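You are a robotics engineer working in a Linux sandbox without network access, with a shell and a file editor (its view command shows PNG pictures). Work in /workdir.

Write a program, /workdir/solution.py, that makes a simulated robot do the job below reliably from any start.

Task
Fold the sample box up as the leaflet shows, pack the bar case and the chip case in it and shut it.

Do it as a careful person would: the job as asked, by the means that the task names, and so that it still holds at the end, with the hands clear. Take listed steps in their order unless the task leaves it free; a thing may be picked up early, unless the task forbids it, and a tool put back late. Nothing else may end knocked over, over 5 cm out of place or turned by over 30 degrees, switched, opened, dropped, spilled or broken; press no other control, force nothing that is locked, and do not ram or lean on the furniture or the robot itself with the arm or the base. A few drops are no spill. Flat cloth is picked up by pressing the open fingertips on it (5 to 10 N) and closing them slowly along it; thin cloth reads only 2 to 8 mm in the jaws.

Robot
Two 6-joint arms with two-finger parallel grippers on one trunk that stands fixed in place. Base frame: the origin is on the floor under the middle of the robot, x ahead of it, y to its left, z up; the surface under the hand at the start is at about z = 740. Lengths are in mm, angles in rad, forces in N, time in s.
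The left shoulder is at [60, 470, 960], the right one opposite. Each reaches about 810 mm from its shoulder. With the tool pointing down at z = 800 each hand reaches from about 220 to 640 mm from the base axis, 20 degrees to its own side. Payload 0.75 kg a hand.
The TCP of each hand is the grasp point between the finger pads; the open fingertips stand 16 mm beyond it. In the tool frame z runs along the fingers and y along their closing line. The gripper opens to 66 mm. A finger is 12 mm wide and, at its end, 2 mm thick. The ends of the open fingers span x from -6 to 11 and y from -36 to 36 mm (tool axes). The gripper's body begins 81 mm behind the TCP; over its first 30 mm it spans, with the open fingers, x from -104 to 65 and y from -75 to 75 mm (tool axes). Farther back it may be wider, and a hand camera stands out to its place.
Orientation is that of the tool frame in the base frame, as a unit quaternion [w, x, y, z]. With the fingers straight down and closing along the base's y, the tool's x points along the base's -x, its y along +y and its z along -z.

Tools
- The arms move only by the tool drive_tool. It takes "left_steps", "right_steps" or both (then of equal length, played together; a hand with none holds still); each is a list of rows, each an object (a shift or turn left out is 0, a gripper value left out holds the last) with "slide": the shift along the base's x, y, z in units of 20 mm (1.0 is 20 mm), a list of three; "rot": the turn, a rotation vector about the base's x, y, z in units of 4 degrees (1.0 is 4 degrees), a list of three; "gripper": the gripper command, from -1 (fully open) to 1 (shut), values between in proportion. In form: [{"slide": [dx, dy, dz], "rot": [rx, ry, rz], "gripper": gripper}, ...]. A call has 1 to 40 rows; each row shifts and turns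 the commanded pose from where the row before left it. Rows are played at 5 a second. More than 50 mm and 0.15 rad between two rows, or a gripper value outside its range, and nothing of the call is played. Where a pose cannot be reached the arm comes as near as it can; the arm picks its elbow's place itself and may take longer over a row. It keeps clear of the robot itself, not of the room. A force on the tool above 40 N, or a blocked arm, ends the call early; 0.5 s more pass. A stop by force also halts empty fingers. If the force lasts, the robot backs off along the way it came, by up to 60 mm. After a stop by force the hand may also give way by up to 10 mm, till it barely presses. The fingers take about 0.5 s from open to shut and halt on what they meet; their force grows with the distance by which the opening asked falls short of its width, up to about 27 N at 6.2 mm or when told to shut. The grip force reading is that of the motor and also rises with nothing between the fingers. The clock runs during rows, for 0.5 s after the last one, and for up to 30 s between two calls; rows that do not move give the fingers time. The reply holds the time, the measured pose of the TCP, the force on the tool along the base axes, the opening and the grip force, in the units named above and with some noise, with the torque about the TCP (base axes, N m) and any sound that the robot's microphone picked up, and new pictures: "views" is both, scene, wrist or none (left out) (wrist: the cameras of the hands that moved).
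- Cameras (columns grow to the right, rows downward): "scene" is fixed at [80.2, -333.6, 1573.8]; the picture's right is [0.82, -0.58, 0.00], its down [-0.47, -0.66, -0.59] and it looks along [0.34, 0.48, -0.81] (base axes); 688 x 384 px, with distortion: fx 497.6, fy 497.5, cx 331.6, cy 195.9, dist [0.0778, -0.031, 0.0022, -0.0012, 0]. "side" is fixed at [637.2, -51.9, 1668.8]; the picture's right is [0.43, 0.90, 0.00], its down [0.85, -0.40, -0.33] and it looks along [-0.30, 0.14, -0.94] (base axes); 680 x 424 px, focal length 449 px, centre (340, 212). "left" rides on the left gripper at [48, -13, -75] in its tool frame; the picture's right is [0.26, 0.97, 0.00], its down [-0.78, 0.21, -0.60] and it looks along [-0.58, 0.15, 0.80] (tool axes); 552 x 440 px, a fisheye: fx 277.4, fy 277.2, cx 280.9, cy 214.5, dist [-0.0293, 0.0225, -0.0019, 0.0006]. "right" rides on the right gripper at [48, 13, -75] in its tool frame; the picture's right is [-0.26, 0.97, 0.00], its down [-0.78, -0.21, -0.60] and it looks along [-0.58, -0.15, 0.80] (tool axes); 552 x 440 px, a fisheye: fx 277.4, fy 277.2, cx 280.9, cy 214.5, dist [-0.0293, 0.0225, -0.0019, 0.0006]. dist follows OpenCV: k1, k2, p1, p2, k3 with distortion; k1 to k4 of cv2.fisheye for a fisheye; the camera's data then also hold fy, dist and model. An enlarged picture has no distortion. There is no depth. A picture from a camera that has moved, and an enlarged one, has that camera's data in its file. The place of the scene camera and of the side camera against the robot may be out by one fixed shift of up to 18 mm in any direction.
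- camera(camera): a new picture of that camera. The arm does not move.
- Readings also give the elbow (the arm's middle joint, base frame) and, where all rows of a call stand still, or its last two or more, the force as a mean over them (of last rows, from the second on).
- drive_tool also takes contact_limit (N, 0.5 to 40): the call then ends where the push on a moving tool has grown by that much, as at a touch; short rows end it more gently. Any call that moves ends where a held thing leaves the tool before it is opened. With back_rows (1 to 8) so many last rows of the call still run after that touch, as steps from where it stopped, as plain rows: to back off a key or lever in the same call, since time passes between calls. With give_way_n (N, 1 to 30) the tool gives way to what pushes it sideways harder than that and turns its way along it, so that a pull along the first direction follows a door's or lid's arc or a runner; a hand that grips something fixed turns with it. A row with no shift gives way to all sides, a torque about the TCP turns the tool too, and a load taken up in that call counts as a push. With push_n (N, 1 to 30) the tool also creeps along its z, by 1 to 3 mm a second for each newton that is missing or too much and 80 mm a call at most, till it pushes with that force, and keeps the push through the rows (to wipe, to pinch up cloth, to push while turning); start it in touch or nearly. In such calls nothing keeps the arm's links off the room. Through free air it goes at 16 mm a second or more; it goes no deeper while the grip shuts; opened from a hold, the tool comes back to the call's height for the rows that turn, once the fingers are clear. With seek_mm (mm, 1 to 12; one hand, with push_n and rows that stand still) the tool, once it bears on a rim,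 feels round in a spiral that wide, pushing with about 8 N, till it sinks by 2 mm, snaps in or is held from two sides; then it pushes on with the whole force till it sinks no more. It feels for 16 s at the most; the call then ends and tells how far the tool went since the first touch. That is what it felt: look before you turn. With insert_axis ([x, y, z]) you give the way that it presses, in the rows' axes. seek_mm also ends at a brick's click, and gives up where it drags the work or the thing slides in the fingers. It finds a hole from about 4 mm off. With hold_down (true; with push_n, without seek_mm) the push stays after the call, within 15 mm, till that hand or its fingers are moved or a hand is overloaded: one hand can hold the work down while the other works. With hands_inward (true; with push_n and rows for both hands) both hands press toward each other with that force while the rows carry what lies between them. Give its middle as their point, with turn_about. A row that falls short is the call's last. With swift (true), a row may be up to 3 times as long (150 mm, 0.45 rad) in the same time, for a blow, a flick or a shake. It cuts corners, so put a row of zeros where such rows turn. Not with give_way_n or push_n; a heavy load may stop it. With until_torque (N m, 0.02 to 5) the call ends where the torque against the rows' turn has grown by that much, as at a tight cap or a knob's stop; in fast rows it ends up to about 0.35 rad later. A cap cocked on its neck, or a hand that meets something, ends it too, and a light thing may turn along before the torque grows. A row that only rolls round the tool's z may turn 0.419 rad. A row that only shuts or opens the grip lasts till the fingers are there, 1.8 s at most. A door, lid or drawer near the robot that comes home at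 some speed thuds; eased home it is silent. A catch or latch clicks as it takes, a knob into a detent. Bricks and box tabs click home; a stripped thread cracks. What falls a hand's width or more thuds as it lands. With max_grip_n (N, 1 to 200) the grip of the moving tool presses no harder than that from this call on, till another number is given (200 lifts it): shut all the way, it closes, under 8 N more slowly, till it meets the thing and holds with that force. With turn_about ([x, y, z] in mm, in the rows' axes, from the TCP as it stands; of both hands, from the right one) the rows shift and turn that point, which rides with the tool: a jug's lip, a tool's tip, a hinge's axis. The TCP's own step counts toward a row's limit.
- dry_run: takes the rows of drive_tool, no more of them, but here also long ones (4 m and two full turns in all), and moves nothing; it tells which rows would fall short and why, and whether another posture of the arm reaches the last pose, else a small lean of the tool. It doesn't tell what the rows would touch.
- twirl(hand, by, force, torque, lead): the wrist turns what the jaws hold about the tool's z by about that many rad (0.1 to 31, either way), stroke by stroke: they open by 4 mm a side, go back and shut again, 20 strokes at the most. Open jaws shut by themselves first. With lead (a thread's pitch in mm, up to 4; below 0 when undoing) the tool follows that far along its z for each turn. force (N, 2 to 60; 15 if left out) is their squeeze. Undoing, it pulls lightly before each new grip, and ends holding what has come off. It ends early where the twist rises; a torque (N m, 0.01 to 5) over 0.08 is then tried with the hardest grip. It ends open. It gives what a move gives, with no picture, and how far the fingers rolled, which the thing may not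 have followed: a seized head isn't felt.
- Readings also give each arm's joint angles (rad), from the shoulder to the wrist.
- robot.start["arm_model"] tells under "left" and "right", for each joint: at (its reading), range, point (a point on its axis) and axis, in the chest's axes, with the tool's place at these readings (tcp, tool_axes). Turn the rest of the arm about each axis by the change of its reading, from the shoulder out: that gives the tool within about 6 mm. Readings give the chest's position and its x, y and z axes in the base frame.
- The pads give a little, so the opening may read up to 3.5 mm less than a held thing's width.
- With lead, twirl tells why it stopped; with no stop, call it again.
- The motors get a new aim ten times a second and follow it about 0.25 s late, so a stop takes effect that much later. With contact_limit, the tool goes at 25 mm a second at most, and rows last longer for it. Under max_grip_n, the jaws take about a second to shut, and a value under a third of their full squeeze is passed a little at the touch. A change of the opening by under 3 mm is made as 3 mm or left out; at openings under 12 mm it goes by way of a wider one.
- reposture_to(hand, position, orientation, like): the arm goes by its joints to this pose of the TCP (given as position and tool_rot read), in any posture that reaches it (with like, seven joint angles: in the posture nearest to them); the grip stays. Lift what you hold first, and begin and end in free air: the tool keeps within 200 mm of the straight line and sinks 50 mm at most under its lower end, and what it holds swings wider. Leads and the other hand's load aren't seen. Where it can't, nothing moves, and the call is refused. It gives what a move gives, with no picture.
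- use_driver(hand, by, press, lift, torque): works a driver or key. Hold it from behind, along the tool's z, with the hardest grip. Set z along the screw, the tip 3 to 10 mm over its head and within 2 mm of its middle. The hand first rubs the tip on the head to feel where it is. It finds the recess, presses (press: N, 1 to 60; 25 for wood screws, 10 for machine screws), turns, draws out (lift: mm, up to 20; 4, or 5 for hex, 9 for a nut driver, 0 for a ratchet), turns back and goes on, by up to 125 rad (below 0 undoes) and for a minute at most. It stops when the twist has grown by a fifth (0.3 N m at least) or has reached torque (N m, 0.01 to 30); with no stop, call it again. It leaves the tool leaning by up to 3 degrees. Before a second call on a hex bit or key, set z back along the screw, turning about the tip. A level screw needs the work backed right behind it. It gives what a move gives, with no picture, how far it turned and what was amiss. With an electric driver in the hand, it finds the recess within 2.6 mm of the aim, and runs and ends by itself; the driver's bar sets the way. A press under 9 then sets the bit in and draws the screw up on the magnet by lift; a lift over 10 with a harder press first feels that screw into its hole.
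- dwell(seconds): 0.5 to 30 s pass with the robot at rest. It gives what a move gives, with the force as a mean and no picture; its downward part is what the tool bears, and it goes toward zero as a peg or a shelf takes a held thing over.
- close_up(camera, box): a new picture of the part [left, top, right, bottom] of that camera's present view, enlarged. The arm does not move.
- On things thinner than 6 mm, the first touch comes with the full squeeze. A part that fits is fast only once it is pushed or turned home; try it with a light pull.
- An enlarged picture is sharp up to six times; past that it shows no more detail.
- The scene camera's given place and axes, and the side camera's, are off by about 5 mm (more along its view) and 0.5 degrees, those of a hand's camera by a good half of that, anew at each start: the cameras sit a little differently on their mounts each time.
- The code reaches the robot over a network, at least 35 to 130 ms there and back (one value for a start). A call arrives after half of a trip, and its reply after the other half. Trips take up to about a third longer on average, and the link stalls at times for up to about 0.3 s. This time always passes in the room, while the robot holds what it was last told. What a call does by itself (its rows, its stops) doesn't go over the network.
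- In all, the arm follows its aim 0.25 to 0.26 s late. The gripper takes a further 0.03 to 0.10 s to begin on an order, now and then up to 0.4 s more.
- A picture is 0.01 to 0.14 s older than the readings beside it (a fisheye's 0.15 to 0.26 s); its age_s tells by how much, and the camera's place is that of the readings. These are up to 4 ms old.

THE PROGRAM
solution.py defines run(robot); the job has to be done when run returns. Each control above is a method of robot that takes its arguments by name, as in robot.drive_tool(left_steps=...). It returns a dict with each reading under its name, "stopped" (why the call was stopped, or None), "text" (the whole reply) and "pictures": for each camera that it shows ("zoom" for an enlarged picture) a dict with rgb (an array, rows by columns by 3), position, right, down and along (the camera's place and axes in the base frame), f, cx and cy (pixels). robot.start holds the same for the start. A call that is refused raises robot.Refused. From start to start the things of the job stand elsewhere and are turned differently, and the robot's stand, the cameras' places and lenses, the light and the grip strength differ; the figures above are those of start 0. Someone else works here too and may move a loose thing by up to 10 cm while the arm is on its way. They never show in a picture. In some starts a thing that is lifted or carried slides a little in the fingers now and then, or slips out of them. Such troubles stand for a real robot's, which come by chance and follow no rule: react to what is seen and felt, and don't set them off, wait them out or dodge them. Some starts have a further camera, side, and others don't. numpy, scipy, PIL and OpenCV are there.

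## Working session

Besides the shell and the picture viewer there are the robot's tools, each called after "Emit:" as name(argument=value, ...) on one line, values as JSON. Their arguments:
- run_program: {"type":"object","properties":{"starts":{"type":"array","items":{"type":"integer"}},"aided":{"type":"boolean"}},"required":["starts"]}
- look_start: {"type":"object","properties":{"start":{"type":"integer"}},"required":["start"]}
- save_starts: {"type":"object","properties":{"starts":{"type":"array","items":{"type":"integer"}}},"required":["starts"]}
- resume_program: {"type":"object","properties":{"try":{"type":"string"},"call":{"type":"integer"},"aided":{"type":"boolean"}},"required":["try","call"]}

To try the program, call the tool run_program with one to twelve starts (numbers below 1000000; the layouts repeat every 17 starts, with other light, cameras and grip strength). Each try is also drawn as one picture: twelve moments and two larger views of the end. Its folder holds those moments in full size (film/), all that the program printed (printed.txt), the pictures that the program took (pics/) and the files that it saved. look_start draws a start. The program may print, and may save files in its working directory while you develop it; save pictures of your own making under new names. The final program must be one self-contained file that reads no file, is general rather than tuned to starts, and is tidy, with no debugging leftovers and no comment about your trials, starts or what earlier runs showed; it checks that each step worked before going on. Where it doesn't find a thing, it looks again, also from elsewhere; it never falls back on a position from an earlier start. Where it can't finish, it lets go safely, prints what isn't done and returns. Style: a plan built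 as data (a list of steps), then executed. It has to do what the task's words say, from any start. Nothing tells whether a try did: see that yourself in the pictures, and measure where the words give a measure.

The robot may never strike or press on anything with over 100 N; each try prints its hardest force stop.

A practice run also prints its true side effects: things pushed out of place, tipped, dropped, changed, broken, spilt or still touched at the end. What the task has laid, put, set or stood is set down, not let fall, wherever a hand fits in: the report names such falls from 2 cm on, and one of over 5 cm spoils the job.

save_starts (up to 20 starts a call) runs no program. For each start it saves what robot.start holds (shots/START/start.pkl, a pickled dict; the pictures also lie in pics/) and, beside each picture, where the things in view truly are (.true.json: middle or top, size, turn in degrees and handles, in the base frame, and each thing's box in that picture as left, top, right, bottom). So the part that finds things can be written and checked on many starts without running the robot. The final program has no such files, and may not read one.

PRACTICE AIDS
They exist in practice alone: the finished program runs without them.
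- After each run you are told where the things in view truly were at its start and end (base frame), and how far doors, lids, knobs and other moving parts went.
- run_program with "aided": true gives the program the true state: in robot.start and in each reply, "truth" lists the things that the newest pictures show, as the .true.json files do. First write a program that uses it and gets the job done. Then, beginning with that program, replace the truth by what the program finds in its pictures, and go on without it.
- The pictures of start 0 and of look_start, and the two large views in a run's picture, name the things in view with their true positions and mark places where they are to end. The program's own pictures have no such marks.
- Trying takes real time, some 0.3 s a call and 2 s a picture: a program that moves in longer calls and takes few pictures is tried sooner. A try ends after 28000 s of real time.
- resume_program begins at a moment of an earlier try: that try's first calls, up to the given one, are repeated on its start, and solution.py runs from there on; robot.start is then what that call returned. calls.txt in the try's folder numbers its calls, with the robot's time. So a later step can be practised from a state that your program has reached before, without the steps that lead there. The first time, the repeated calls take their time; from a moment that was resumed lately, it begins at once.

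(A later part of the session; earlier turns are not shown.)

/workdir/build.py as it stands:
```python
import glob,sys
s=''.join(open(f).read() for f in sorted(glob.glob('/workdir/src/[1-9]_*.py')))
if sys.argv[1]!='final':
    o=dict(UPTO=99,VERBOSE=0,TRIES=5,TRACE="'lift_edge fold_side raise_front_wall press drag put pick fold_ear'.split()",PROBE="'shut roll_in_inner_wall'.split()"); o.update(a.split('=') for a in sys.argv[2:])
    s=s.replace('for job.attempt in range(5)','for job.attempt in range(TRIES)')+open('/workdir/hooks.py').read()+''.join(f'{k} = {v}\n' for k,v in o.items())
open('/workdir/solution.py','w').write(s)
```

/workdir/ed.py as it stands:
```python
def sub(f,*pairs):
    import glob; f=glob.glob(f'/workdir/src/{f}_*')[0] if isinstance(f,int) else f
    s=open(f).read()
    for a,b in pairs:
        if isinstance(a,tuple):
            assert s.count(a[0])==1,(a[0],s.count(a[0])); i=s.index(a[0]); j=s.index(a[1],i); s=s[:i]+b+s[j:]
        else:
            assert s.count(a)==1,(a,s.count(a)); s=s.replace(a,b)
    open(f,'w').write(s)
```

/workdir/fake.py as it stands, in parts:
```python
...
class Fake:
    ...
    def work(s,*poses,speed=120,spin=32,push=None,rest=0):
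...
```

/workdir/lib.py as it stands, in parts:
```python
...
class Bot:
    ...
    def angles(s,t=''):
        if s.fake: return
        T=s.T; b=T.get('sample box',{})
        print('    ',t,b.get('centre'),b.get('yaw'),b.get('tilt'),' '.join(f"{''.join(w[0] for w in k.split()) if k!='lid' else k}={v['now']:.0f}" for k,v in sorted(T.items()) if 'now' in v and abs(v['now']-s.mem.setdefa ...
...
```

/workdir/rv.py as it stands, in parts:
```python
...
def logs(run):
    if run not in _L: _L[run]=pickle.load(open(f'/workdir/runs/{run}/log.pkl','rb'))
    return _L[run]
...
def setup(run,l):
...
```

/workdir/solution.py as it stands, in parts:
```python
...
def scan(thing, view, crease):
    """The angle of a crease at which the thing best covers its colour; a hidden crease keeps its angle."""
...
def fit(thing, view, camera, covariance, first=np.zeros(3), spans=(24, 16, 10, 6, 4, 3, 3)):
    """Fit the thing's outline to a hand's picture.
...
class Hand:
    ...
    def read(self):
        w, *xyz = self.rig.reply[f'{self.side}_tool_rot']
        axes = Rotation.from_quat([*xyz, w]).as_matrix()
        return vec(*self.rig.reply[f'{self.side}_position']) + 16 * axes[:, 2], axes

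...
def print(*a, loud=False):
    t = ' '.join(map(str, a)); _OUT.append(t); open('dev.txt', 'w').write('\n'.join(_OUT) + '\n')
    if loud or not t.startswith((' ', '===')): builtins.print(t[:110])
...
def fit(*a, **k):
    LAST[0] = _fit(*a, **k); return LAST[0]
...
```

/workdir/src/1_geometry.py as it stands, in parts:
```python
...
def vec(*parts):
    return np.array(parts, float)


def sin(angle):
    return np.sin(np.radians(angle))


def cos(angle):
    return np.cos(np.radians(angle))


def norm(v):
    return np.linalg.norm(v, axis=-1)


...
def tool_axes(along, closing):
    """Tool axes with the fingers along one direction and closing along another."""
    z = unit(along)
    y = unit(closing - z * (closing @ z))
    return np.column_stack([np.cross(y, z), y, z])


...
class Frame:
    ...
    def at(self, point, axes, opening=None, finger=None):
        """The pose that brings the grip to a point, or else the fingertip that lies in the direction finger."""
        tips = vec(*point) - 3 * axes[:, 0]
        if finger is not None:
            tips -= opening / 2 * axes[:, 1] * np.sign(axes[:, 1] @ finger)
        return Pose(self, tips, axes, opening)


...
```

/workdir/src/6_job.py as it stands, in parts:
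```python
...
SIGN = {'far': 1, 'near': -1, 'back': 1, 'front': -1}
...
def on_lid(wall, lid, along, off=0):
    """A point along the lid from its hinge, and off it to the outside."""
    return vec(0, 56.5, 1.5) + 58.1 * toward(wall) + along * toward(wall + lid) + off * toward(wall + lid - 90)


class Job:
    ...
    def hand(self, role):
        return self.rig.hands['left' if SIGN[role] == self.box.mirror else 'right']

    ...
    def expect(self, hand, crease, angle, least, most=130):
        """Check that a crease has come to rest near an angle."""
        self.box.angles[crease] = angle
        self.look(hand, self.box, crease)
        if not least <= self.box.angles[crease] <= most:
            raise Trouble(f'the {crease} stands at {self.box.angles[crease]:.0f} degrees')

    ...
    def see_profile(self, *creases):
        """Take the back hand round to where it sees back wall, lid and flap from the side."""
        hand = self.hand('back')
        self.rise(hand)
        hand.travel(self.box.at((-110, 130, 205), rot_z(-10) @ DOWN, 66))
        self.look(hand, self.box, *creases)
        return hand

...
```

```bash
cd /workdir
python3 - <<'E'
from ed import sub
sub(6,(("        def pinched(angle, off=0","        start = self.box.angles[crease]\n        if start < 55"),'''        def between(wing, rest, back=0):
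            middle, across = np.array([wing + rest, wing - rest]) @ np.array([s * U, inward]) / 2
            return self.box.at(on_lid(wall, lid, 70 + back) + middle, tool_axes(-along, -across), min(66, 2 * norm(across)))

        def pinched(angle, off=0, back=0):
            wing = vec(66.7 + 37 * cos(angle) + 3 * sin(angle), 37 * sin(angle) - 3 * cos(angle) - off)
            rest = vec(np.interp(angle, (45, 90, 120, 160), (60, 52, 44, 34)),
                       np.interp(angle, (45, 90, 120, 145), (-18, -12, -5, -1.5)) - off)
            return between(wing, rest, back)

'''),
(("        hand.work(pinched(157))\n","    def reach_flap"),'''        hand.work(*[between(vec(36, 57), vec(36, -8), back) for back in (0, 95)], rest=1)
        self.expect(hand, crease, 92, 85)

'''),
("""        hand, crease, s = self.hand('back'), f'{end} wing', SIGN[end]
""","""        hand, crease, s = self.see_profile('back wall', 'lid'), f'{end} wing', SIGN[end]
"""),
("""        self.box.angles['back wall'] = 44
        self.expect(self.see_profile('back wall', 'lid'), 'back wall', self.box.angles['back wall'], 33)
""","""        self.box.angles['back wall'] = 44
        self.expect(self.see_profile(), 'back wall', 44, 33)
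"""))
E
X0="(358,0,0)" python3 fake.py 19 13 | grep wing; python3 build.py dev UPTO=18 TRIES=1 VERBOSE=1 "PROBE=['fold_wing']"
```

```text
13 16 fold in the far wing t=587 | l body-flap -1 fold_wing:1198
13 17 fold in the near wing t=631 | l body-flap 1 fold_wing:1201
```

Emit:
resume_program(try="056_start32", call=706, aided=true)

```text
start 32: the program ran to its end; ended at 1428 s after 75 calls; force stops 0; side effects: sample box roll is still touched; picture: runs/061_start32/film.png
truly, at the start (base frame, mm): sample box middle [482.0, 217.0, 741.0], turned 162.0 degrees; bar case middle [377.0, -119.0, 748.0], turned 175.0 degrees; sample box inside top [482.0, 215.0, 743.0], turned 162.0 degrees; chip case middle [505.0, -125.0, 748.0], turned -88.0 degrees; sample box front wall middle [509.0, 298.0, 741.0], turned to -0.0 degrees (shut 90.0, open 0.0); sample box right side middle [387.0, 249.0, 741.0], turned to -0.0 degrees (shut 90.0, open 0.0); sample box right front ear middle [413.0, 327.0, 741.0], turned to -0.0 degrees (shut 90.0, open 0.0); sample box wall top middle [520.0, 329.0, 741.0], turned to -0.0 degrees (shut 90.0, open 0.0); sample box inner wall middle [530.0, 359.0, 741.0], turned to -0.0 degrees (shut 90.0, open 0.0); sample box back wall middle [455.0, 135.0, 741.0], turned to -0.0 degrees (shut 90.0, open 0.0); sample box right back ear middle [361.0, 170.0, 741.0], turned to 0.0 degrees (shut 90.0, open 0.0); sample box left side middle [578.0, 185.0, 741.0], turned to -0.0 degrees (shut 90.0, open 0.0); sample box left front ear middle [604.0, 263.0, 741.0], turned to -0.0 degrees (shut 90.0, open 0.0); sample box left back ear middle [551.0, 107.0, 741.0], turned to 0.0 degrees (shut 90.0, open 0.0); sample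 box lid flap middle [406.0, -13.0, 741.0], turned to -0.0 degrees (shut 90.0, open 0.0); sample box lid middle [430.0, 59.0, 741.0], turned to -0.0 degrees (shut 90.0, open 0.0)
truly, at the end (base frame, mm): sample box middle [364.0, 8.0, 742.0], turned 174.0 degrees; bar case middle [287.0, -369.0, 748.0], turned -89.0 degrees; sample box inside top [363.0, 6.0, 743.0], turned 174.0 degrees; chip case middle [455.0, -372.0, 748.0], turned 91.0 degrees; sample box wall top middle [369.0, 62.0, 799.0], turned to 95.0 degrees (shut 90.0, open 0.0); sample box front wall middle [369.0, 65.0, 771.0], turned to 89.5 degrees (shut 90.0, open 0.0); sample box inner wall middle [369.0, 58.0, 770.0], turned to 84.3 degrees (shut 90.0, open 0.0); sample box left side middle [435.0, 1.0, 771.0], turned to 89.8 degrees (shut 90.0, open 0.0); sample box right side middle [292.0, 15.0, 771.0], turned to 89.9 degrees (shut 90.0, open 0.0); sample box right back ear middle [316.0, -40.0, 771.0], turned to 90.6 degrees (shut 90.0, open 0.0); sample box left back ear middle [400.0, -49.0, 771.0], turned to 90.4 degrees (shut 90.0, open 0.0); sample box right lid wing middle [287.0, -104.0, 836.0], turned to 95.5 degrees (shut 90.0, open 0.0); sample box lid flap middle [348.0, -152.0, 883.0], turned to 53.4 degrees (shut 90.0, open 0.0); sample box back wall middle [356.0, -70.0, 762.0], turned to 42.6 degrees (shut 90.0, open 0.0); sample box lid middle [350.0, -124.0, 821.0], turned to 6.6 degrees (shut 90.0, open 0.0); sample box left lid wing middle [417.0, -117.0, 836.0], turned to 94.5 degrees (shut 90.0, open 0.0)
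truly, parts that move: sample box front wall turns from 90 (shut) to 0 (open) degrees: -0 at the start, -0 to 89.7 on the way, 89.5 at the end; sample box right side turns from 90 (shut) to 0 (open) degrees: -0 at the start, -0 to 90 on the way, 89.9 at the end; sample box right front ear turns from 90 (shut) to 0 (open) degrees: -0 at the start, -0 to 89.6 on the way, 89.6 at the end; sample box wall top turns from 90 (shut) to 0 (open) degrees: -0 at the start, -0 to 95 on the way, 95 at the end; sample box inner wall turns from 90 (shut) to 0 (open) degrees: -0 at the start, -0 to 96.3 on the way, 84.3 at the end; sample box back wall turns from 90 (shut) to 0 (open) degrees: -0 at the start, -0 to 47 on the way, 42.6 at the end; sample box right back ear turns from 90 (shut) to 0 (open) degrees: 0 at the start, 0 to 90.7 on the way, 90.6 at the end; sample box left side turns from 90 (shut) to 0 (open) degrees: -0 at the start, -0 to 89.9 on the way, 89.8 at the end
```

```bash
cd /workdir; cat runs/061_start32/dev.txt | cut -c1-150 | grep -v "wing:[12]\|173.0 0 $"; python3 rv.py 061_start32 $(grep "r sam.*[fn]w=" runs/061_start32/dev.txt | grep -o "^  \[[0-9]*" | tr -dc '0-9\n' | head -4)
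```

```text
  [708]r sam 197/0 mv[-0.1 -0.1 -0.1] d[ 2.2 -0.1 -0.3] bw=43/45 lid=9/6 fbe=95/90
       box 364 7 741 173.0 0 bw=44 fbe=90 fs=89 f=6 fw=90 iw=96 lid=8 nbe=91 ns=90 wt=83
       box 364 7 741 173.0 0 fw=116 f=-1 lid=6
       box 364 7 741 173.0 0 fw=65 f=2
    [718]r fold_wing:30 e[ 1.3 -1.4  1.8] F[-3  3  4] w30.0/0.1
    [720]r fold_wing:31 e[ 2.3 -1.5  0. ] F[ 7 -5 -2] w30.0/0.0
    [722]r fold_wing:33 e[ 0.4 -0.7  0.2] F[ 2 -1  5] w55.0/0.1
    [723]r fold_wing:34 e[1.3 0.8 0.2] F[-2  2 -5] w55.0/0.1
    [725]r fold_wing:35 e[3.  0.8 0.6] F[10 -5 -4] w17.9/1.2
       box 363 7 741 173.0 0 fw=159
    [728]r fold_wing:37 e[-0.3 -1.   1.1] F[ 5 -5 -4] w64.7/0.0
       box 363 7 741 173.0 0 fw=94
  [730]r sam 123/0 mv[-0.3  1.3 -0.1] d[ 2.9  1.2 -0.3] fw=94/94
=== 16 fold in the far wing | call 731 t 1344
  [734]r sam 187/0 mv[-0.2 -2.1 -0.4] d[ 2.7 -0.9 -0.8] bw=42/44 lid=8/6
       box 363 6 741 173.0 0 f=-13 nw=116
       box 363 6 741 173.0 0 bw=47 f=2 lid=0 nw=66
    [744]r fold_wing:30 e[-1.7 -1.4  1. ] F[ 2 -6 -4] w30.0/0.1
       box 363 6 741 173.0 0 lid=4
    [746]r fold_wing:31 e[-0.3 -2.8  3.1] F[ 4 -6 -2] w30.0/0.1
    [748]r fold_wing:33 e[-0.3 -1.3  1.4] F[ 1 -1  3] w55.0/0.1
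    [749]r fold_wing:34 e[ 0.7 -0.6  0.5] F[ 3  0 -4] w55.0/0.1
    [751]r fold_wing:35 e[-1.5 -2.  -0.4] F[-7  3  3] w17.2/1.1
       box 363 6 741 173.0 0 bw=45 lid=5 nw=160
    [754]r fold_wing:37 e[ 0.7 -1.1  2.8] F[ 5 -7 -3] w64.7/0.0
       box 363 6 741 173.0 0 bw=42 nw=96
  [756]r sam 235/0 mv[0.3 2.3 0.7] d[ 2.9  2.4 -0.1] nw=93/96
=== 17 fold in the near wing | call 757 t 1390
  [761]l sam 104/0 mv[ 0.  -0.5  0.7] d[2.9 0.9 0.7]
    [765]l press:7 e[ 0.2 -1.3 -2.2] F[ 7  6 19] w56.2/0.1
  [768]r sam 211/0 mv[-0.7 -0.5  0.1] d[ 2.2  0.4 -0.2] wt=85/95 iw=95/85 bw=40/42
  [779]r sam 208/0 mv[0.4 0.7 0.2] d[ 1.6  0.2 -0.1] bw=40/43
  [780]r sam 207/0 mv[ 0.  -0.1  0.1] d[1.6 0.1 0.1] f=54/53
=== 18 fold in the flap | call 781 t 1428
061_start32 730 123 0 [-0.3  1.3 -0.1] {'front wall': 91, 'wall top': 85, 'inner wall': 95, 'back wall': 42, 'lid': 7, 'flap': 2, 'far side': 88, 'far wing': 94, 'far back ear': 95, 'far front ear': 92, 'near side': 90, 'near back ear': 94, 'near front ear': 91}
061_start32 756 235 0 [0.1 2.3 0.7] {'front wall': 91, 'wall top': 85, 'inner wall': 95, 'back wall': 41, 'lid': 7, 'flap': 3, 'far side': 90, 'far wing': 93, 'far back ear': 95, 'far front ear': 92, 'near side': 90, 'near wing': 93, 'near back ear': 94, 'near front ear': 91}
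```

View /workdir/a.png

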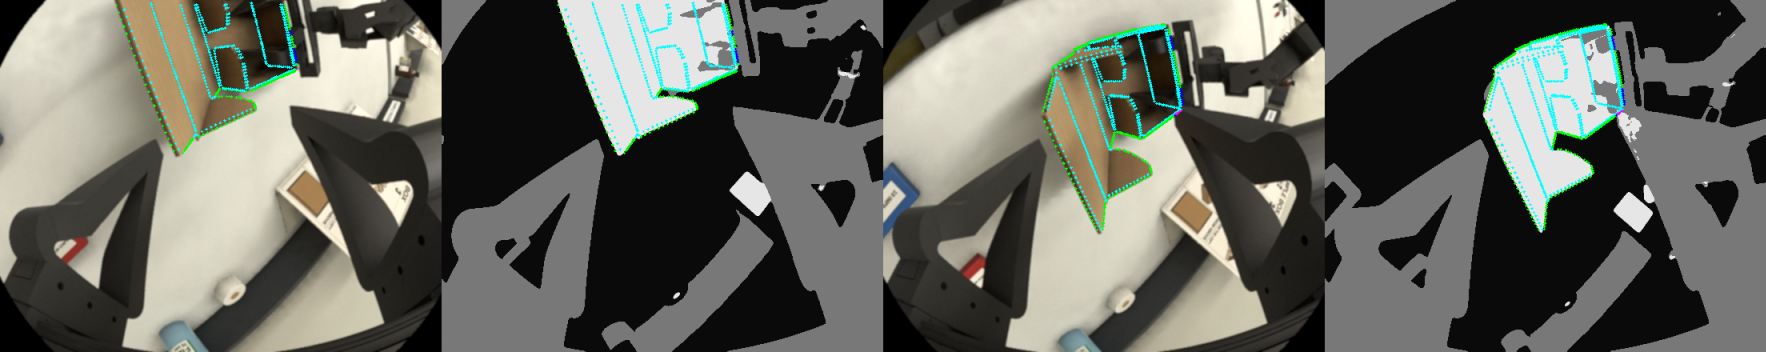

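```bash
cd /workdir; python3 - <<'E'
from rv import *
for n,c in ((730,'far wing'),(756,'near wing')):
    for a in (70,80,105,115):
        l=[l for l in logs('061_start32')[0] if l['n']==n][0]; t,v,cam,prior=setup('061_start32',l); t.angles[c]=a; t.angles[c]=s=scan(t,v,c); r=fit(t,v,cam,prior); print(c,a,s,round(r.angles[c]),r.found,r.against)
E
python3 build.py dev TRIES=4 VERBOSE=1 "PROBE=['shut']" "TRACE='lift_edge fold_side raise_front_wall press slide straighten put pick fold_ear roll_in_inner_wall fold_wing'.split()"; python3 -c "import ast;ast.parse(open('solution.py').read())"
```

```text
far wing 70 95 94 123 0
far wing 80 95 94 123 0
far wing 105 100 94 123 0
far wing 115 100 94 123 0
near wing 70 80 80 234 0
near wing 80 80 80 234 0
near wing 105 105 106 236 0
near wing 115 115 115 258 0
```

Emit:
run_program(starts=[35,37,38,39,40,41,42,43,44,45,49,50], aided=true)

```text
start 35: the program ran to its end; ended at 1227 s after 677 calls; force stops 0; side effects: none; picture: runs/062_start35/film.png
truly, at the start (base frame, mm): sample box middle [285.0, 24.0, 741.0], turned 10.0 degrees; bar case middle [325.0, -248.0, 748.0], turned -12.0 degrees; sample box inside top [285.0, 26.0, 743.0], turned 10.0 degrees; chip case middle [439.0, -207.0, 748.0], turned -74.0 degrees; sample box right side middle [384.0, 41.0, 741.0], turned to -0.0 degrees (shut 90.0, open 0.0); sample box right back ear middle [371.0, 122.0, 741.0], turned to 0.0 degrees (shut 90.0, open 0.0); sample box right front ear middle [398.0, -41.0, 741.0], turned to -0.0 degrees (shut 90.0, open 0.0); sample box back wall middle [271.0, 109.0, 741.0], turned to -0.0 degrees (shut 90.0, open 0.0); sample box front wall middle [299.0, -60.0, 741.0], turned to -0.0 degrees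 (shut 90.0, open 0.0); sample box wall top middle [305.0, -92.0, 741.0], turned to -0.0 degrees (shut 90.0, open 0.0); sample box right lid wing middle [343.0, 205.0, 741.0], turned to 0.0 degrees (shut 90.0, open 0.0); sample box left side middle [186.0, 8.0, 741.0], turned to -0.0 degrees (shut 90.0, open 0.0); sample box inner wall middle [310.0, -124.0, 741.0], turned to -0.0 degrees (shut 90.0, open 0.0); sample box lid middle [258.0, 188.0, 741.0], turned to -0.0 degrees (shut 90.0, open 0.0); sample box left back ear middle [172.0, 89.0, 741.0], turned to 0.0 degrees (shut 90.0, open 0.0); sample box left front ear middle [200.0, -74.0, 741.0], turned to -0.0 degrees (shut 90.0, open 0.0)
truly, at the end (base frame, mm): sample box wall top middle [356.0, -67.0, 799.0], turned to 94.9 degrees (shut 90.0, open 0.0); sample box front wall middle [356.0, -70.0, 771.0], turned to 89.5 degrees (shut 90.0, open 0.0); sample box inner wall middle [356.0, -63.0, 770.0], turned to 84.4 degrees (shut 90.0, open 0.0); sample box lid flap middle [356.0, -59.0, 771.0], turned to 85.5 degrees (shut 90.0, open 0.0); sample box back wall middle [351.0, 44.0, 771.0], turned to 88.0 degrees (shut 90.0, open 0.0); sample box left back ear middle [309.0, 38.0, 771.0], turned to 89.5 degrees (shut 90.0, open 0.0); sample box lid middle [354.0, -6.0, 797.0], turned to 94.3 degrees (shut 90.0, open 0.0); sample box left lid wing middle [288.0, -11.0, 777.0], turned to 95.2 degrees (shut 90.0, open 0.0); sample box left side middle [282.0, -17.0, 771.0], turned to 89.8 degrees (shut 90.0, open 0.0); sample box right lid wing middle [420.0, -5.0, 777.0], turned to 92.7 degrees (shut 90.0, open 0.0); sample box right side middle [425.0, -10.0, 771.0], turned to 89.8 degrees (shut 90.0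, open 0.0)
truly, parts that move: sample box right side turns from 90 (shut) to 0 (open) degrees: -0 at the start, -0.2 to 151.3 on the way, 89.8 at the end; sample box right back ear turns from 90 (shut) to 0 (open) degrees: 0 at the start, -38.4 to 153.7 on the way, 89.6 at the end; sample box right front ear turns from 90 (shut) to 0 (open) degrees: -0 at the start, -38 to 152.9 on the way, 89.6 at the end; sample box back wall turns from 90 (shut) to 0 (open) degrees: -0 at the start, -1.5 to 90.8 on the way, 88 at the end; sample box front wall turns from 90 (shut) to 0 (open) degrees: -0 at the start, -5.1 to 90.5 on the way, 89.5 at the end; sample box wall top turns from 90 (shut) to 0 (open) degrees: -0 at the start, -1 to 96.8 on the way, 94.9 at the end; sample box right lid wing turns from 90 (shut) to 0 (open) degrees: 0 at the start, 0 to 158.1 on the way, 92.7 at the end; sample box left side turns from 90 (shut) to 0 (open) degrees: -0 at the start, -0 to 147.1 on the way, 89.8 at the end
set the bar case aside: the bar case is not as it was
fold up the far side: the sample box is not as it was
fold up the far side: the far side stands at 41 degrees
shut the box: the lid is caught on the way down

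start 37: the program ran to its end; ended at 1167 s after 657 calls; force stops 3, the hardest at 50 N; side effects: sb bars is still touched; picture: runs/062_start37/film.png
truly, at the start (base frame, mm): sample box middle [309.0, 235.0, 741.0], turned 37.0 degrees; bar case middle [381.0, -103.0, 748.0], turned -110.0 degrees; sample box inside top [308.0, 237.0, 743.0], turned 37.0 degrees; chip case middle [494.0, 5.0, 748.0], turned 81.0 degrees; sample box right back ear middle [339.0, 362.0, 741.0], turned to 0.0 degrees (shut 90.0, open 0.0); sample box back wall middle [257.0, 304.0, 741.0], turned to -0.0 degrees (shut 90.0, open 0.0); sample box right side middle [389.0, 296.0, 741.0], turned to -0.0 degrees (shut 90.0, open 0.0); sample box right lid wing middle [277.0, 423.0, 741.0], turned to 0.0 degrees (shut 90.0, open 0.0); sample box lid middle [209.0, 368.0, 741.0], turned to -0.0 degrees (shut 90.0, open 0.0); sample box right front ear middle [439.0, 229.0, 741.0], turned to -0.0 degrees (shut 90.0, open 0.0); sample box left back ear middle [179.0, 241.0, 741.0], turned to 0.0 degrees (shut 90.0, open 0.0); sample box front wall middle [360.0, 167.0, 741.0], turned to -0.0 degrees (shut 90.0, open 0.0); sample box lid flap middle [163.0, 429.0, 741.0], turned to -0.0 degrees (shut 90.0, open 0.0); sample box left lid wing middle [138.0, 318.0, 741.0], turned to 0.0 degrees (shut 90.0, open 0.0); sample box left side middle [228.0, 175.0, 741.0], turned to -0.0 degrees (shut 90.0, open 0.0); sample box wall top middle [380.0, 141.0, 741.0], turned to -0.0 degrees (shut 90.0, open 0.0)
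truly, at the end (base frame, mm): sample box middle [362.0, -14.0, 741.0], turned 1.0 degrees; bar case middle [365.0, 13.0, 767.0], turned 2.0 degrees; sample box inside top [362.0, -12.0, 743.0], turned 1.0 degrees; chip case middle [360.0, -11.0, 751.0], turned -89.0 degrees; sample box right back ear middle [404.0, 42.0, 771.0], turned to 85.9 degrees (shut 90.0, open 0.0); sample box inner wall middle [363.0, -64.0, 770.0], turned to 84.5 degrees (shut 90.0, open 0.0); sample box wall top middle [363.0, -68.0, 799.0], turned to 94.8 degrees (shut 90.0, open 0.0); sample box left back ear middle [319.0, 39.0, 771.0], turned to 88.7 degrees (shut 90.0, open 0.0); sample box front wall middle [363.0, -71.0, 771.0], turned to 89.5 degrees (shut 90.0, open 0.0); sample box right side middle [434.0, -13.0, 771.0], turned to 89.8 degrees (shut 90.0, open 0.0); sample box back wall middle [361.0, 65.0, 759.0], turned to 37.9 degrees (shut 90.0, open 0.0); sample box left side middle [291.0, -15.0, 771.0], turned to 89.8 degrees (shut 90.0, open 0.0); sample box lid middle [360.0, 99.0, 827.0], turned to 39.6 degrees (shut 90.0, open 0.0); sample box right lid wing middle [427.0, 82.0, 834.0], turned to 91.8 degrees (shut 90.0, open 0.0); sample box left lid wing middle [295.0, 79.0, 834.0], turned to 93.8 degrees (shut 90.0, open 0.0); sample box lid flap middle [360.0, 99.0, 899.0], turned to 40.7 degrees (shut 90.0, open 0.0)
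truly, parts that move: sample box right back ear turns from 90 (shut) to 0 (open) degrees: 0 at the start, -16.8 to 154.4 on the way, 85.9 at the end; sample box back wall turns from 90 (shut) to 0 (open) degrees: -0 at the start, -0.7 to 90.5 on the way, 37.9 at the end; sample box right side turns from 90 (shut) to 0 (open) degrees: -0 at the start, -0 to 144.1 on the way, 89.8 at the end; sample box right lid wing turns from 90 (shut) to 0 (open) degrees: 0 at the start, -0.5 to 156.7 on the way, 91.8 at the end; sample box lid turns from 90 (shut) to 0 (open) degrees: -0 at the start, -0.1 to 87.5 on the way, 39.6 at the end; sample box right front ear turns from 90 (shut) to 0 (open) degrees: -0 at the start, -16.6 to 153.8 on the way, 89.6 at the end; sample box left back ear turns from 90 (shut) to 0 (open) degrees: 0 at the start, -27.6 to 153.1 on the way, 88.7 at the end; sample box front wall turns from 90 (shut) to 0 (open) degrees: -0 at the start, -0.8 to 90.5 on the way, 89.5 at the end
raise the back wall: the flap stands at 0 degrees
pack the bar case: the bar case is caught on the way down
shut the box: the sample box is not as it was
shut the box: stopped in row 3 (right hand): the force on the tool passed its limit at 50 N (the readings are 
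shut the box: stopped in row 3 (right hand): the force on the tool passed its limit at 46 N (the readings are 
shut the box: stopped in row 3 (right hand): the force on the tool passed its limit at 49 N (the readings are 
Not done: shut the box

start 38: the program ran to its end; ended at 1088 s after 593 calls; force stops 0; side effects: none; picture: runs/062_start38/film.png
truly, at the start (base frame, mm): sample box middle [351.0, 203.0, 741.0], turned 45.0 degrees; bar case middle [333.0, -92.0, 748.0], turned 66.0 degrees; sample box inside top [350.0, 204.0, 743.0], turned 45.0 degrees; chip case middle [450.0, -86.0, 748.0], turned 143.0 degrees; sample box right side middle [423.0, 274.0, 741.0], turned to -0.0 degrees (shut 90.0, open 0.0); sample box right back ear middle [364.0, 332.0, 741.0], turned to 0.0 degrees (shut 90.0, open 0.0); sample box back wall middle [291.0, 263.0, 741.0], turned to -0.0 degrees (shut 90.0, open 0.0); sample box right front ear middle [481.0, 215.0, 741.0], turned to -0.0 degrees (shut 90.0, open 0.0); sample box right lid wing middle [294.0, 384.0, 741.0], turned to 0.0 degrees (shut 90.0, open 0.0); sample box front wall middle [412.0, 142.0, 741.0], turned to -0.0 degrees (shut 90.0, open 0.0); sample box left front ear middle [338.0, 73.0, 741.0], turned to -0.0 degrees (shut 90.0, open 0.0); sample box lid middle [234.0, 320.0, 741.0], turned to -0.0 degrees (shut 90.0, open 0.0); sample box wall top middle [435.0, 119.0, 741.0], turned to -0.0 degrees (shut 90.0, open 0.0); sample box left side middle [280.0, 132.0, 741.0], turned to -0.0 degrees (shut 90.0, open 0.0); sample box left back ear middle [222.0, 190.0, 741.0], turned to 0.0 degrees (shut 90.0, open 0.0); sample box inner wall middle [457.0, 96.0,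 741.0], turned to -0.0 degrees (shut 90.0, open 0.0)
truly, at the end (base frame, mm): sample box wall top middle [361.0, -68.0, 799.0], turned to 94.4 degrees (shut 90.0, open 0.0); sample box front wall middle [361.0, -71.0, 771.0], turned to 89.6 degrees (shut 90.0, open 0.0); sample box inner wall middle [361.0, -64.0, 770.0], turned to 84.9 degrees (shut 90.0, open 0.0); sample box back wall middle [359.0, 43.0, 771.0], turned to 87.9 degrees (shut 90.0, open 0.0); sample box lid middle [360.0, -7.0, 798.0], turned to 93.9 degrees (shut 90.0, open 0.0); sample box left lid wing middle [294.0, -10.0, 778.0], turned to 93.2 degrees (shut 90.0, open 0.0); sample box left side middle [289.0, -16.0, 771.0], turned to 91.3 degrees (shut 90.0, open 0.0); sample box right side middle [431.0, -13.0, 771.0], turned to 91.2 degrees (shut 90.0, open 0.0); leaflet middle [699.0, 148.0, 873.0], turned -100.0 degrees
truly, parts that move: sample box right side turns from 90 (shut) to 0 (open) degrees: -0 at the start, -0 to 143.8 on the way, 91.2 at the end; sample box right back ear turns from 90 (shut) to 0 (open) degrees: 0 at the start, -15.3 to 154.8 on the way, 89.8 at the end; sample box back wall turns from 90 (shut) to 0 (open) degrees: -0 at the start, -0.5 to 90.5 on the way, 87.9 at the end; sample box right front ear turns from 90 (shut) to 0 (open) degrees: -0 at the start, -15.1 to 155.1 on the way, 89.6 at the end; sample box right lid wing turns from 90 (shut) to 0 (open) degrees: 0 at the start, 0 to 154.8 on the way, 91.4 at the end; sample box front wall turns from 90 (shut) to 0 (open) degrees: -0 at the start, -2.3 to 90.5 on the way, 89.6 at the end; sample box left front ear turns from 90 (shut) to 0 (open) degrees: -0 at the start, -27.8 to 153.7 on the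 way, 89.6 at the end; sample box lid turns from 90 (shut) to 0 (open) degrees: -0 at the start, -0.1 to 93.9 on the way, 93.9 at the end
shut the box: the sample box is not as it was

start 39: the program ran to its end; ended at 1208 s after 698 calls; force stops 0; side effects: none; picture: runs/062_start39/film.png
truly, at the start (base frame, mm): sample box middle [378.0, 77.0, 741.0], turned 33.0 degrees; bar case middle [264.0, -126.0, 748.0], turned 172.0 degrees; sample box inside top [377.0, 78.0, 743.0], turned 33.0 degrees; chip case middle [366.0, -234.0, 748.0], turned -71.0 degrees; sample box back wall middle [331.0, 149.0, 741.0], turned to -0.0 degrees (shut 90.0, open 0.0); sample box left side middle [294.0, 22.0, 741.0], turned to -0.0 degrees (shut 90.0, open 0.0); sample box left back ear middle [249.0, 91.0, 741.0], turned to 0.0 degrees (shut 90.0, open 0.0); sample box front wall middle [425.0, 5.0, 741.0], turned to -0.0 degrees (shut 90.0, open 0.0); sample box right side middle [462.0, 132.0, 741.0], turned to -0.0 degrees (shut 90.0, open 0.0); sample box left front ear middle [339.0, -47.0, 741.0], turned to -0.0 degrees (shut 90.0, open 0.0); sample box right back ear middle [417.0, 201.0, 741.0], turned to 0.0 degrees (shut 90.0, open 0.0); sample box lid middle [287.0, 216.0, 741.0], turned to -0.0 degrees (shut 90.0, open 0.0); sample box wall top middle [442.0, -22.0, 741.0], turned to -0.0 degrees (shut 90.0, open 0.0); sample box left lid wing middle [213.0, 171.0, 741.0], turned to 0.0 degrees (shut 90.0, open 0.0); sample box right front ear middle [507.0, 62.0, 741.0], turned to -0.0 degrees (shut 90.0, open 0.0); sample box inner wall middle [460.0, -49.0, 741.0], turned to -0.0 degrees (shut 90.0, open 0.0)
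truly, at the end (base frame, mm): sample box wall top middle [366.0, -68.0, 799.0], turned to 94.9 degrees (shut 90.0, open 0.0); sample box front wall middle [366.0, -71.0, 771.0], turned to 89.5 degrees (shut 90.0, open 0.0); sample box inner wall middle [366.0, -64.0, 770.0], turned to 84.3 degrees (shut 90.0, open 0.0); sample box lid flap middle [366.0, -59.0, 771.0], turned to 85.6 degrees (shut 90.0, open 0.0); sample box back wall middle [364.0, 43.0, 771.0], turned to 88.0 degrees (shut 90.0, open 0.0); sample box left back ear middle [322.0, 38.0, 771.0], turned to 89.7 degrees (shut 90.0, open 0.0); sample box lid middle [365.0, -7.0, 797.0], turned to 94.2 degrees (shut 90.0, open 0.0); sample box left lid wing middle [299.0, -10.0, 777.0], turned to 93.8 degrees (shut 90.0, open 0.0); sample box left side middle [293.0, -16.0, 771.0], turned to 89.9 degrees (shut 90.0, open 0.0); sample box right side middle [436.0, -13.0, 771.0], turned to 89.9 degrees (shut 90.0, open 0.0); leaflet middle [668.0, 96.0, 873.0], turned -81.0 degrees
truly, parts that move: sample box back wall turns from 90 (shut) to 0 (open) degrees: -0 at the start, -0.5 to 90.7 on the way, 88 at the end; sample box left side turns from 90 (shut) to 0 (open) degrees: -0 at the start, -0 to 147.3 on the way, 89.9 at the end; sample box left back ear turns from 90 (shut) to 0 (open) degrees: 0 at the start, -25.1 to 153.5 on the way, 89.7 at the end; sample box front wall turns from 90 (shut) to 0 (open) degrees: -0 at the start, -5.3 to 90.5 on the way, 89.5 at the end; sample box right side turns from 90 (shut) to 0 (open) degrees: -0 at the start, -0.1 to 146.4 on the way, 89.9 at the end; sample box left front ear turns from 90 (shut) to 0 (open) degrees: -0 at the start, -24.9 to 153.7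 on the way, 89.6 at the end; sample box right back ear turns from 90 (shut) to 0 (open) degrees: 0 at the start, -22.7 to 153 on the way, 89.7 at the end; sample box lid turns from 90 (shut) to 0 (open) degrees: -0 at the start, -0.1 to 95.1 on the way, 94.2 at the end
set the chip case aside: the chip case is not as it was
fold up the far side: the far side stands at 2 degrees
shut the box: the lid is caught on the way down
shut the box: the lid is caught on the way down

start 40: the program ran to its end; ended at 1166 s after 657 calls; force stops 2, the hardest at 40 N; side effects: sample box lid is still touched; sample box flap is still touched; picture: runs/062_start40/film.png
truly, at the start (base frame, mm): sample box middle [306.0, 83.0, 741.0], turned 29.0 degrees; bar case middle [277.0, -234.0, 748.0], turned 40.0 degrees; sample box inside top [305.0, 85.0, 743.0], turned 29.0 degrees; chip case middle [403.0, -196.0, 748.0], turned 48.0 degrees; sample box right side middle [394.0, 133.0, 741.0], turned to -0.0 degrees (shut 90.0, open 0.0); sample box right back ear middle [353.0, 205.0, 741.0], turned to 0.0 degrees (shut 90.0, open 0.0); sample box right front ear middle [434.0, 61.0, 741.0], turned to -0.0 degrees (shut 90.0, open 0.0); sample box back wall middle [264.0, 158.0, 741.0], turned to -0.0 degrees (shut 90.0, open 0.0); sample box right lid wing middle [299.0, 273.0, 741.0], turned to 0.0 degrees (shut 90.0, open 0.0); sample box front wall middle [348.0, 9.0, 741.0], turned to -0.0 degrees (shut 90.0, open 0.0); sample box wall top middle [364.0, -19.0, 741.0], turned to -0.0 degrees (shut 90.0, open 0.0); sample box lid middle [224.0, 228.0, 741.0], turned to -0.0 degrees (shut 90.0, open 0.0); sample box inner wall middle [380.0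, -47.0, 741.0], turned to -0.0 degrees (shut 90.0, open 0.0); sample box left side middle [219.0, 34.0, 741.0], turned to -0.0 degrees (shut 90.0, open 0.0); sample box left back ear middle [178.0, 106.0, 741.0], turned to 0.0 degrees (shut 90.0, open 0.0); leaflet middle [665.0, 79.0, 873.0], turned -92.0 degrees
truly, at the end (base frame, mm): sample box middle [361.0, -16.0, 741.0], turned -1.0 degrees; bar case middle [360.0, -19.0, 767.0], turned 179.0 degrees; sample box inside top [361.0, -15.0, 743.0], turned -1.0 degrees; sample box wall top middle [360.0, -70.0, 799.0], turned to 94.8 degrees (shut 90.0, open 0.0); sample box lid flap middle [361.0, -42.0, 872.0], turned to 50.9 degrees (shut 90.0, open 0.0); sample box front wall middle [360.0, -73.0, 771.0], turned to 89.6 degrees (shut 90.0, open 0.0); sample box inner wall middle [360.0, -66.0, 770.0], turned to 84.5 degrees (shut 90.0, open 0.0); sample box lid middle [362.0, 17.0, 836.0], turned to 54.8 degrees (shut 90.0, open 0.0); sample box right lid wing middle [429.0, -1.0, 824.0], turned to 89.7 degrees (shut 90.0, open 0.0); sample box left lid wing middle [296.0, 2.0, 825.0], turned to 94.1 degrees (shut 90.0, open 0.0); sample box right side middle [432.0, -18.0, 771.0], turned to 91.3 degrees (shut 90.0, open 0.0); sample box left side middle [290.0, -15.0, 771.0], turned to 91.3 degrees (shut 90.0, open 0.0); sample box right back ear middle [404.0, 36.0, 770.0], turned to 89.2 degrees (shut 90.0, open 0.0); sample box left back ear middle [321.0, 38.0, 770.0], turned to 89.8 degrees (shut 90.0, open 0.0); sample box back wall middle [363.0, 46.0, 770.0], turned to 77.9 degrees (shut 90.0, open 0.0); leaflet middle [665.0, 79.0, 873.0], turned -92.0 degrees
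truly, parts that move: sample box right side turns from 90 (shut) to 0 (open) degrees: -0 at the start, -0 to 143.9 on the way, 91.3 at the end; sample box right back ear turns from 90 (shut) to 0 (open) degrees: 0 at the start, -16.1 to 153.8 on the way, 89.2 at the end; sample box right front ear turns from 90 (shut) to 0 (open) degrees: -0 at the start, -15.8 to 152.1 on the way, 89.6 at the end; sample box back wall turns from 90 (shut) to 0 (open) degrees: -0 at the start, -0.5 to 90.6 on the way, 77.9 at the end; sample box right lid wing turns from 90 (shut) to 0 (open) degrees: 0 at the start, 0 to 159.1 on the way, 89.7 at the end; sample box front wall turns from 90 (shut) to 0 (open) degrees: -0 at the start, -3.1 to 90.5 on the way, 89.6 at the end; sample box wall top turns from 90 (shut) to 0 (open) degrees: -0 at the start, -0.9 to 96.8 on the way, 94.8 at the end; sample box lid turns from 90 (shut) to 0 (open) degrees: -0 at the start, -0.2 to 91.2 on the way, 54.8 at the end
shut the box: the sample box is not as it was
shut the box: the lid stands at 55 degrees
shut the box: stopped in row 3 (left hand): the force on the tool passed its limit at 40 N (the readings are f
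shut the box: stopped in row 3 (left hand): the force on the tool passed its limit at 40 N (the readings are f
Not done: shut the box

start 41: the program ran to its end; ended at 930 s after 510 calls; force stops 0; side effects: none; picture: runs/062_start41/film.png
truly, at the start (base frame, mm): sample box middle [364.0, 42.0, 741.0], turned 19.0 degrees; bar case middle [386.0, -187.0, 748.0], turned -135.0 degrees; sample box inside top [363.0, 43.0, 743.0], turned 19.0 degrees; chip case middle [572.0, -190.0, 748.0], turned -52.0 degrees; sample box back wall middle [336.0, 123.0, 741.0], turned to -0.0 degrees (shut 90.0, open 0.0); sample box lid middle [310.0, 199.0, 741.0], turned to -0.0 degrees (shut 90.0, open 0.0); sample box left back ear middle [242.0, 87.0, 741.0], turned to 0.0 degrees (shut 90.0, open 0.0); sample box right back ear middle [432.0, 152.0, 741.0], turned to 0.0 degrees (shut 90.0, open 0.0); sample box left lid wing middle [227.0, 173.0, 741.0], turned to 0.0 degrees (shut 90.0, open 0.0); sample box right lid wing middle [392.0, 230.0, 741.0], turned to 0.0 degrees (shut 90.0, open 0.0); sample box left side middle [269.0, 9.0, 741.0], turned to -0.0 degrees (shut 90.0, open 0.0); sample box right side middle [459.0, 74.0, 741.0], turned to -0.0 degrees (shut 90.0, open 0.0); sample box lid flap middle [285.0, 270.0, 741.0], turned to -0.0 degrees (shut 90.0, open 0.0); sample box front wall middle [392.0, -40.0, 741.0], turned to -0.0 degrees (shut 90.0, open 0.0); sample box left front ear middle [296.0, -69.0, 741.0], turned to -0.0 degrees (shut 90.0, open 0.0); sample box right front ear middle [486.0, -4.0, 741.0], turned to -0.0 degrees (shut 90.0, open 0.0)
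truly, at the end (base frame, mm): sample box wall top middle [351.0, -62.0, 799.0], turned to 94.8 degrees (shut 90.0, open 0.0); sample box front wall middle [351.0, -65.0, 771.0], turned to 89.5 degrees (shut 90.0, open 0.0); sample box back wall middle [346.0, 49.0, 771.0], turned to 87.9 degrees (shut 90.0, open 0.0); sample box inner wall middle [351.0, -58.0, 770.0], turned to 84.5 degrees (shut 90.0, open 0.0); sample box lid flap middle [351.0, -53.0, 772.0], turned to 86.2 degrees (shut 90.0, open 0.0); sample box left back ear middle [305.0, 43.0, 771.0], turned to 89.7 degrees (shut 90.0, open 0.0); sample box lid middle [349.0, -1.0, 798.0], turned to 93.6 degrees (shut 90.0, open 0.0); sample box left lid wing middle [283.0, -6.0, 778.0], turned to 93.1 degrees (shut 90.0, open 0.0); sample box left side middle [277.0, -11.0, 771.0], turned to 89.9 degrees (shut 90.0, open 0.0); sample box right side middle [420.0, -5.0, 771.0], turned to 89.9 degrees (shut 90.0, open 0.0); leaflet middle [722.0, 156.0, 873.0], turned -104.0 degrees
truly, parts that move: sample box back wall turns from 90 (shut) to 0 (open) degrees: -0 at the start, -0.6 to 90.5 on the way, 87.9 at the end; sample box lid turns from 90 (shut) to 0 (open) degrees: -0 at the start, -0.1 to 93.6 on the way, 93.6 at the end; sample box left back ear turns from 90 (shut) to 0 (open) degrees: 0 at the start, -27.8 to 153.3 on the way, 89.7 at the end; sample box right back ear turns from 90 (shut) to 0 (open) degrees: 0 at the start, -15.3 to 153.2 on the way, 89.7 at the end; sample box left lid wing turns from 90 (shut) to 0 (open) degrees: 0 at the start, 0 to 158.4 on the way, 93.1 at the end; sample box right lid wing turns from 90 (shut) to 0 (open) degrees: 0 at the start, 0 to 156.2 on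 the way, 91.9 at the end; sample box left side turns from 90 (shut) to 0 (open) degrees: -0 at the start, -0 to 148.4 on the way, 89.9 at the end; sample box right side turns from 90 (shut) to 0 (open) degrees: -0 at the start, -0 to 143.7 on the way, 89.9 at the end

start 42: the program ran to its end; ended at 407 s after 245 calls; force stops 0; side effects: none; picture: runs/062_start42/film.png
truly, at the start (base frame, mm): sample box middle [306.0, 80.0, 741.0], turned -22.0 degrees; bar case middle [371.0, -176.0, 748.0], turned 140.0 degrees; sample box inside top [307.0, 81.0, 743.0], turned -22.0 degrees; chip case middle [514.0, -49.0, 748.0], turned -119.0 degrees; sample box right front ear middle [368.0, -35.0, 741.0], turned to -0.0 degrees (shut 90.0, open 0.0); sample box inner wall middle [250.0, -60.0, 741.0], turned to -0.0 degrees (shut 90.0, open 0.0); sample box wall top middle [262.0, -30.0, 741.0], turned to -0.0 degrees (shut 90.0, open 0.0); sample box front wall middle [274.0, 0.0, 741.0], turned to -0.0 degrees (shut 90.0, open 0.0); sample box right side middle [399.0, 42.0, 741.0], turned to -0.0 degrees (shut 90.0, open 0.0); sample box back wall middle [338.0, 159.0, 741.0], turned to -0.0 degrees (shut 90.0, open 0.0); sample box left back ear middle [244.0, 194.0, 741.0], turned to 0.0 degrees (shut 90.0, open 0.0); sample box lid middle [368.0, 234.0, 741.0], turned to -0.0 degrees (shut 90.0, open 0.0); sample box left lid wing middle [288.0, 269.0, 741.0], turned to 0.0 degrees (shut 90.0, open 0.0); sample box left side middle [213.0, 117.0, 741.0], turned to -0.0 degrees (shut 90.0, open 0.0); sample box left front ear middle [182.0, 41.0, 741.0], turned to -0.0 degrees (shut 90.0, open 0.0); sample box right back ear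 middle [430.0, 119.0, 741.0], turned to 0.0 degrees (shut 90.0, open 0.0)
truly, at the end (base frame, mm): sample box middle [376.0, 1.0, 742.0], turned -1.0 degrees; bar case middle [285.0, -371.0, 748.0], turned 89.0 degrees; sample box inside top [376.0, 2.0, 743.0], turned -1.0 degrees; chip case middle [455.0, -373.0, 748.0], turned -91.0 degrees; sample box left side middle [303.0, 1.0, 771.0], turned to 87.2 degrees (shut 90.0, open 0.0); sample box back wall middle [377.0, 86.0, 742.0], turned to 0.0 degrees (shut 90.0, open 0.0); sample box front wall middle [375.0, -85.0, 742.0], turned to -0.1 degrees (shut 90.0, open 0.0); sample box left back ear middle [299.0, 84.0, 770.0], turned to -10.0 degrees (shut 90.0, open 0.0); sample box left front ear middle [297.0, -81.0, 770.0], turned to -9.8 degrees (shut 90.0, open 0.0); sample box right side middle [476.0, -1.0, 742.0], turned to 0.3 degrees (shut 90.0, open 0.0); sample box wall top middle [374.0, -118.0, 742.0], turned to -0.6 degrees (shut 90.0, open 0.0); sample box right back ear middle [477.0, 82.0, 742.0], turned to 0.3 degrees (shut 90.0, open 0.0); sample box right front ear middle [475.0, -83.0, 742.0], turned to 0.0 degrees (shut 90.0, open 0.0); sample box inner wall middle [374.0, -150.0, 742.0], turned to 0.8 degrees (shut 90.0, open 0.0); sample box lid middle [378.0, 167.0, 741.0], turned to 0.0 degrees (shut 90.0, open 0.0); sample box left lid wing middle [291.0, 171.0, 742.0], turned to 0.0 degrees (shut 90.0, open 0.0)
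truly, parts that move: sample box right front ear turns from 90 (shut) to 0 (open) degrees: -0 at the start, -0 to -0 on the way, 0 at the end; sample box inner wall turns from 90 (shut) to 0 (open) degrees: -0 at the start, -0 to 0.8 on the way, 0.8 at the end; sample box wall top turns from 90 (shut) to 0 (open) degrees: -0 at the start, -0.6 to -0 on the way, -0.6 at the end; sample box front wall turns from 90 (shut) to 0 (open) degrees: -0 at the start, -0.1 to 0.3 on the way, -0.1 at the end; sample box right side turns from 90 (shut) to 0 (open) degrees: -0 at the start, -0 to 0.3 on the way, 0.3 at the end; sample box back wall turns from 90 (shut) to 0 (open) degrees: -0 at the start, -0 to 0.1 on the way, 0 at the end; sample box left back ear turns from 90 (shut) to 0 (open) degrees: 0 at the start, -25.1 to 0.3 on the way, -10 at the end; sample box lid turns from 90 (shut) to 0 (open) degrees: -0 at the start, -0.1 to -0 on the way, 0 at the end
draw the box nearer: the sample box is not as it was
draw the box nearer: the sample box is not as it was
draw the box nearer: the sample box is not as it was
draw the box nearer: the sample box is not as it was
Not done: draw the box nearer

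start 43: the program ran to its end; ended at 1132 s after 658 calls; force stops 3, the hardest at 47 N; side effects: sb bars is still touched; picture: runs/062_start43/film.png
truly, at the start (base frame, mm): sample box middle [267.0, 46.0, 741.0], turned 36.0 degrees; bar case middle [317.0, -196.0, 748.0], turned -127.0 degrees; sample box inside top [266.0, 47.0, 743.0], turned 36.0 degrees; chip case middle [479.0, -71.0, 748.0], turned -40.0 degrees; sample box inner wall middle [355.0, -76.0, 741.0], turned to -0.0 degrees (shut 90.0, open 0.0); sample box wall top middle [336.0, -50.0, 741.0], turned to -0.0 degrees (shut 90.0, open 0.0); sample box front wall middle [318.0, -24.0, 741.0], turned to -0.0 degrees (shut 90.0, open 0.0); sample box left front ear middle [234.0, -80.0, 741.0], turned to -0.0 degrees (shut 90.0, open 0.0); sample box back wall middle [217.0, 115.0, 741.0], turned to -0.0 degrees (shut 90.0, open 0.0); sample box right front ear middle [397.0, 37.0, 741.0], turned to -0.0 degrees (shut 90.0, open 0.0); sample box right side middle [349.0, 104.0, 741.0], turned to -0.0 degrees (shut 90.0, open 0.0); sample box right back ear middle [301.0, 171.0, 741.0], turned to 0.0 degrees (shut 90.0, open 0.0); sample box lid middle [171.0, 181.0, 741.0], turned to -0.0 degrees (shut 90.0, open 0.0); sample box left side middle [186.0, -13.0, 741.0], turned to -0.0 degrees (shut 90.0, open 0.0); sample box left back ear middle [138.0, 54.0, 741.0], turned to 0.0 degrees (shut 90.0, open 0.0); sample box right lid wing middle [240.0, 234.0, 741.0], turned to 0.0 degrees (shut 90.0, open 0.0)
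truly, at the end (base frame, mm): sample box middle [365.0, -16.0, 741.0], turned 0.0 degrees; bar case middle [362.0, 4.0, 767.0], turned -1.0 degrees; sample box inside top [365.0, -14.0, 743.0], turned 0.0 degrees; chip case middle [363.0, -16.0, 751.0], turned -90.0 degrees; sample box right back ear middle [407.0, 38.0, 770.0], turned to 89.1 degrees (shut 90.0, open 0.0); sample box inner wall middle [365.0, -66.0, 770.0], turned to 84.4 degrees (shut 90.0, open 0.0); sample box wall top middle [365.0, -70.0, 799.0], turned to 94.9 degrees (shut 90.0, open 0.0); sample box left back ear middle [322.0, 38.0, 770.0], turned to 88.8 degrees (shut 90.0, open 0.0); sample box front wall middle [365.0, -73.0, 771.0], turned to 89.5 degrees (shut 90.0, open 0.0); sample box right side middle [436.0, -16.0, 771.0], turned to 89.8 degrees (shut 90.0, open 0.0); sample box back wall middle [365.0, 63.0, 759.0], turned to 37.9 degrees (shut 90.0, open 0.0); sample box left side middle [293.0, -16.0, 771.0], turned to 89.8 degrees (shut 90.0, open 0.0); sample box lid middle [364.0, 97.0, 828.0], turned to 40.3 degrees (shut 90.0, open 0.0); sample box right lid wing middle [430.0, 78.0, 834.0], turned to 93.1 degrees (shut 90.0, open 0.0); sample box left lid wing middle [299.0, 78.0, 834.0], turned to 94.3 degrees (shut 90.0, open 0.0); sample box lid flap middle [364.0, 96.0, 899.0], turned to 40.9 degrees (shut 90.0, open 0.0)
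truly, parts that move: sample box inner wall turns from 90 (shut) to 0 (open) degrees: -0 at the start, -0 to 103.9 on the way, 84.4 at the end; sample box wall top turns from 90 (shut) to 0 (open) degrees: -0 at the start, -0.8 to 96 on the way, 94.9 at the end; sample box front wall turns from 90 (shut) to 0 (open) degrees: -0 at the start, -2 to 90.5 on the way, 89.5 at the end; sample box left front ear turns from 90 (shut) to 0 (open) degrees: -0 at the start, -26.7 to 152.9 on the way, 89.6 at the end; sample box back wall turns from 90 (shut) to 0 (open) degrees: -0 at the start, -1.1 to 90.6 on the way, 37.9 at the end; sample box right front ear turns from 90 (shut) to 0 (open) degrees: -0 at the start, -17.4 to 154 on the way, 89.6 at the end; sample box right side turns from 90 (shut) to 0 (open) degrees: -0 at the start, -0 to 144.4 on the way, 89.8 at the end; sample box right back ear turns from 90 (shut) to 0 (open) degrees: 0 at the start, -17.6 to 153.4 on the way, 89.1 at the end
pack the bar case: the bar case is caught on the way down
pack the bar case: the bar case is caught on the way down
shut the box: stopped in row 3 (right hand): the force on the tool passed its limit at 47 N (the readings are 
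shut the box: the sample box is not as it was
shut the box: stopped in row 2 (right hand): the force on the tool passed its limit at 45 N (the readings are 
shut the box: stopped in row 3 (right hand): the force on the tool passed its limit at 47 N (the readings are 
Not done: shut the box

start 44: the program ran to its end; ended at 1071 s after 591 calls; force stops 3, the hardest at 46 N; side effects: sb bars is still touched; picture: runs/062_start44/film.png
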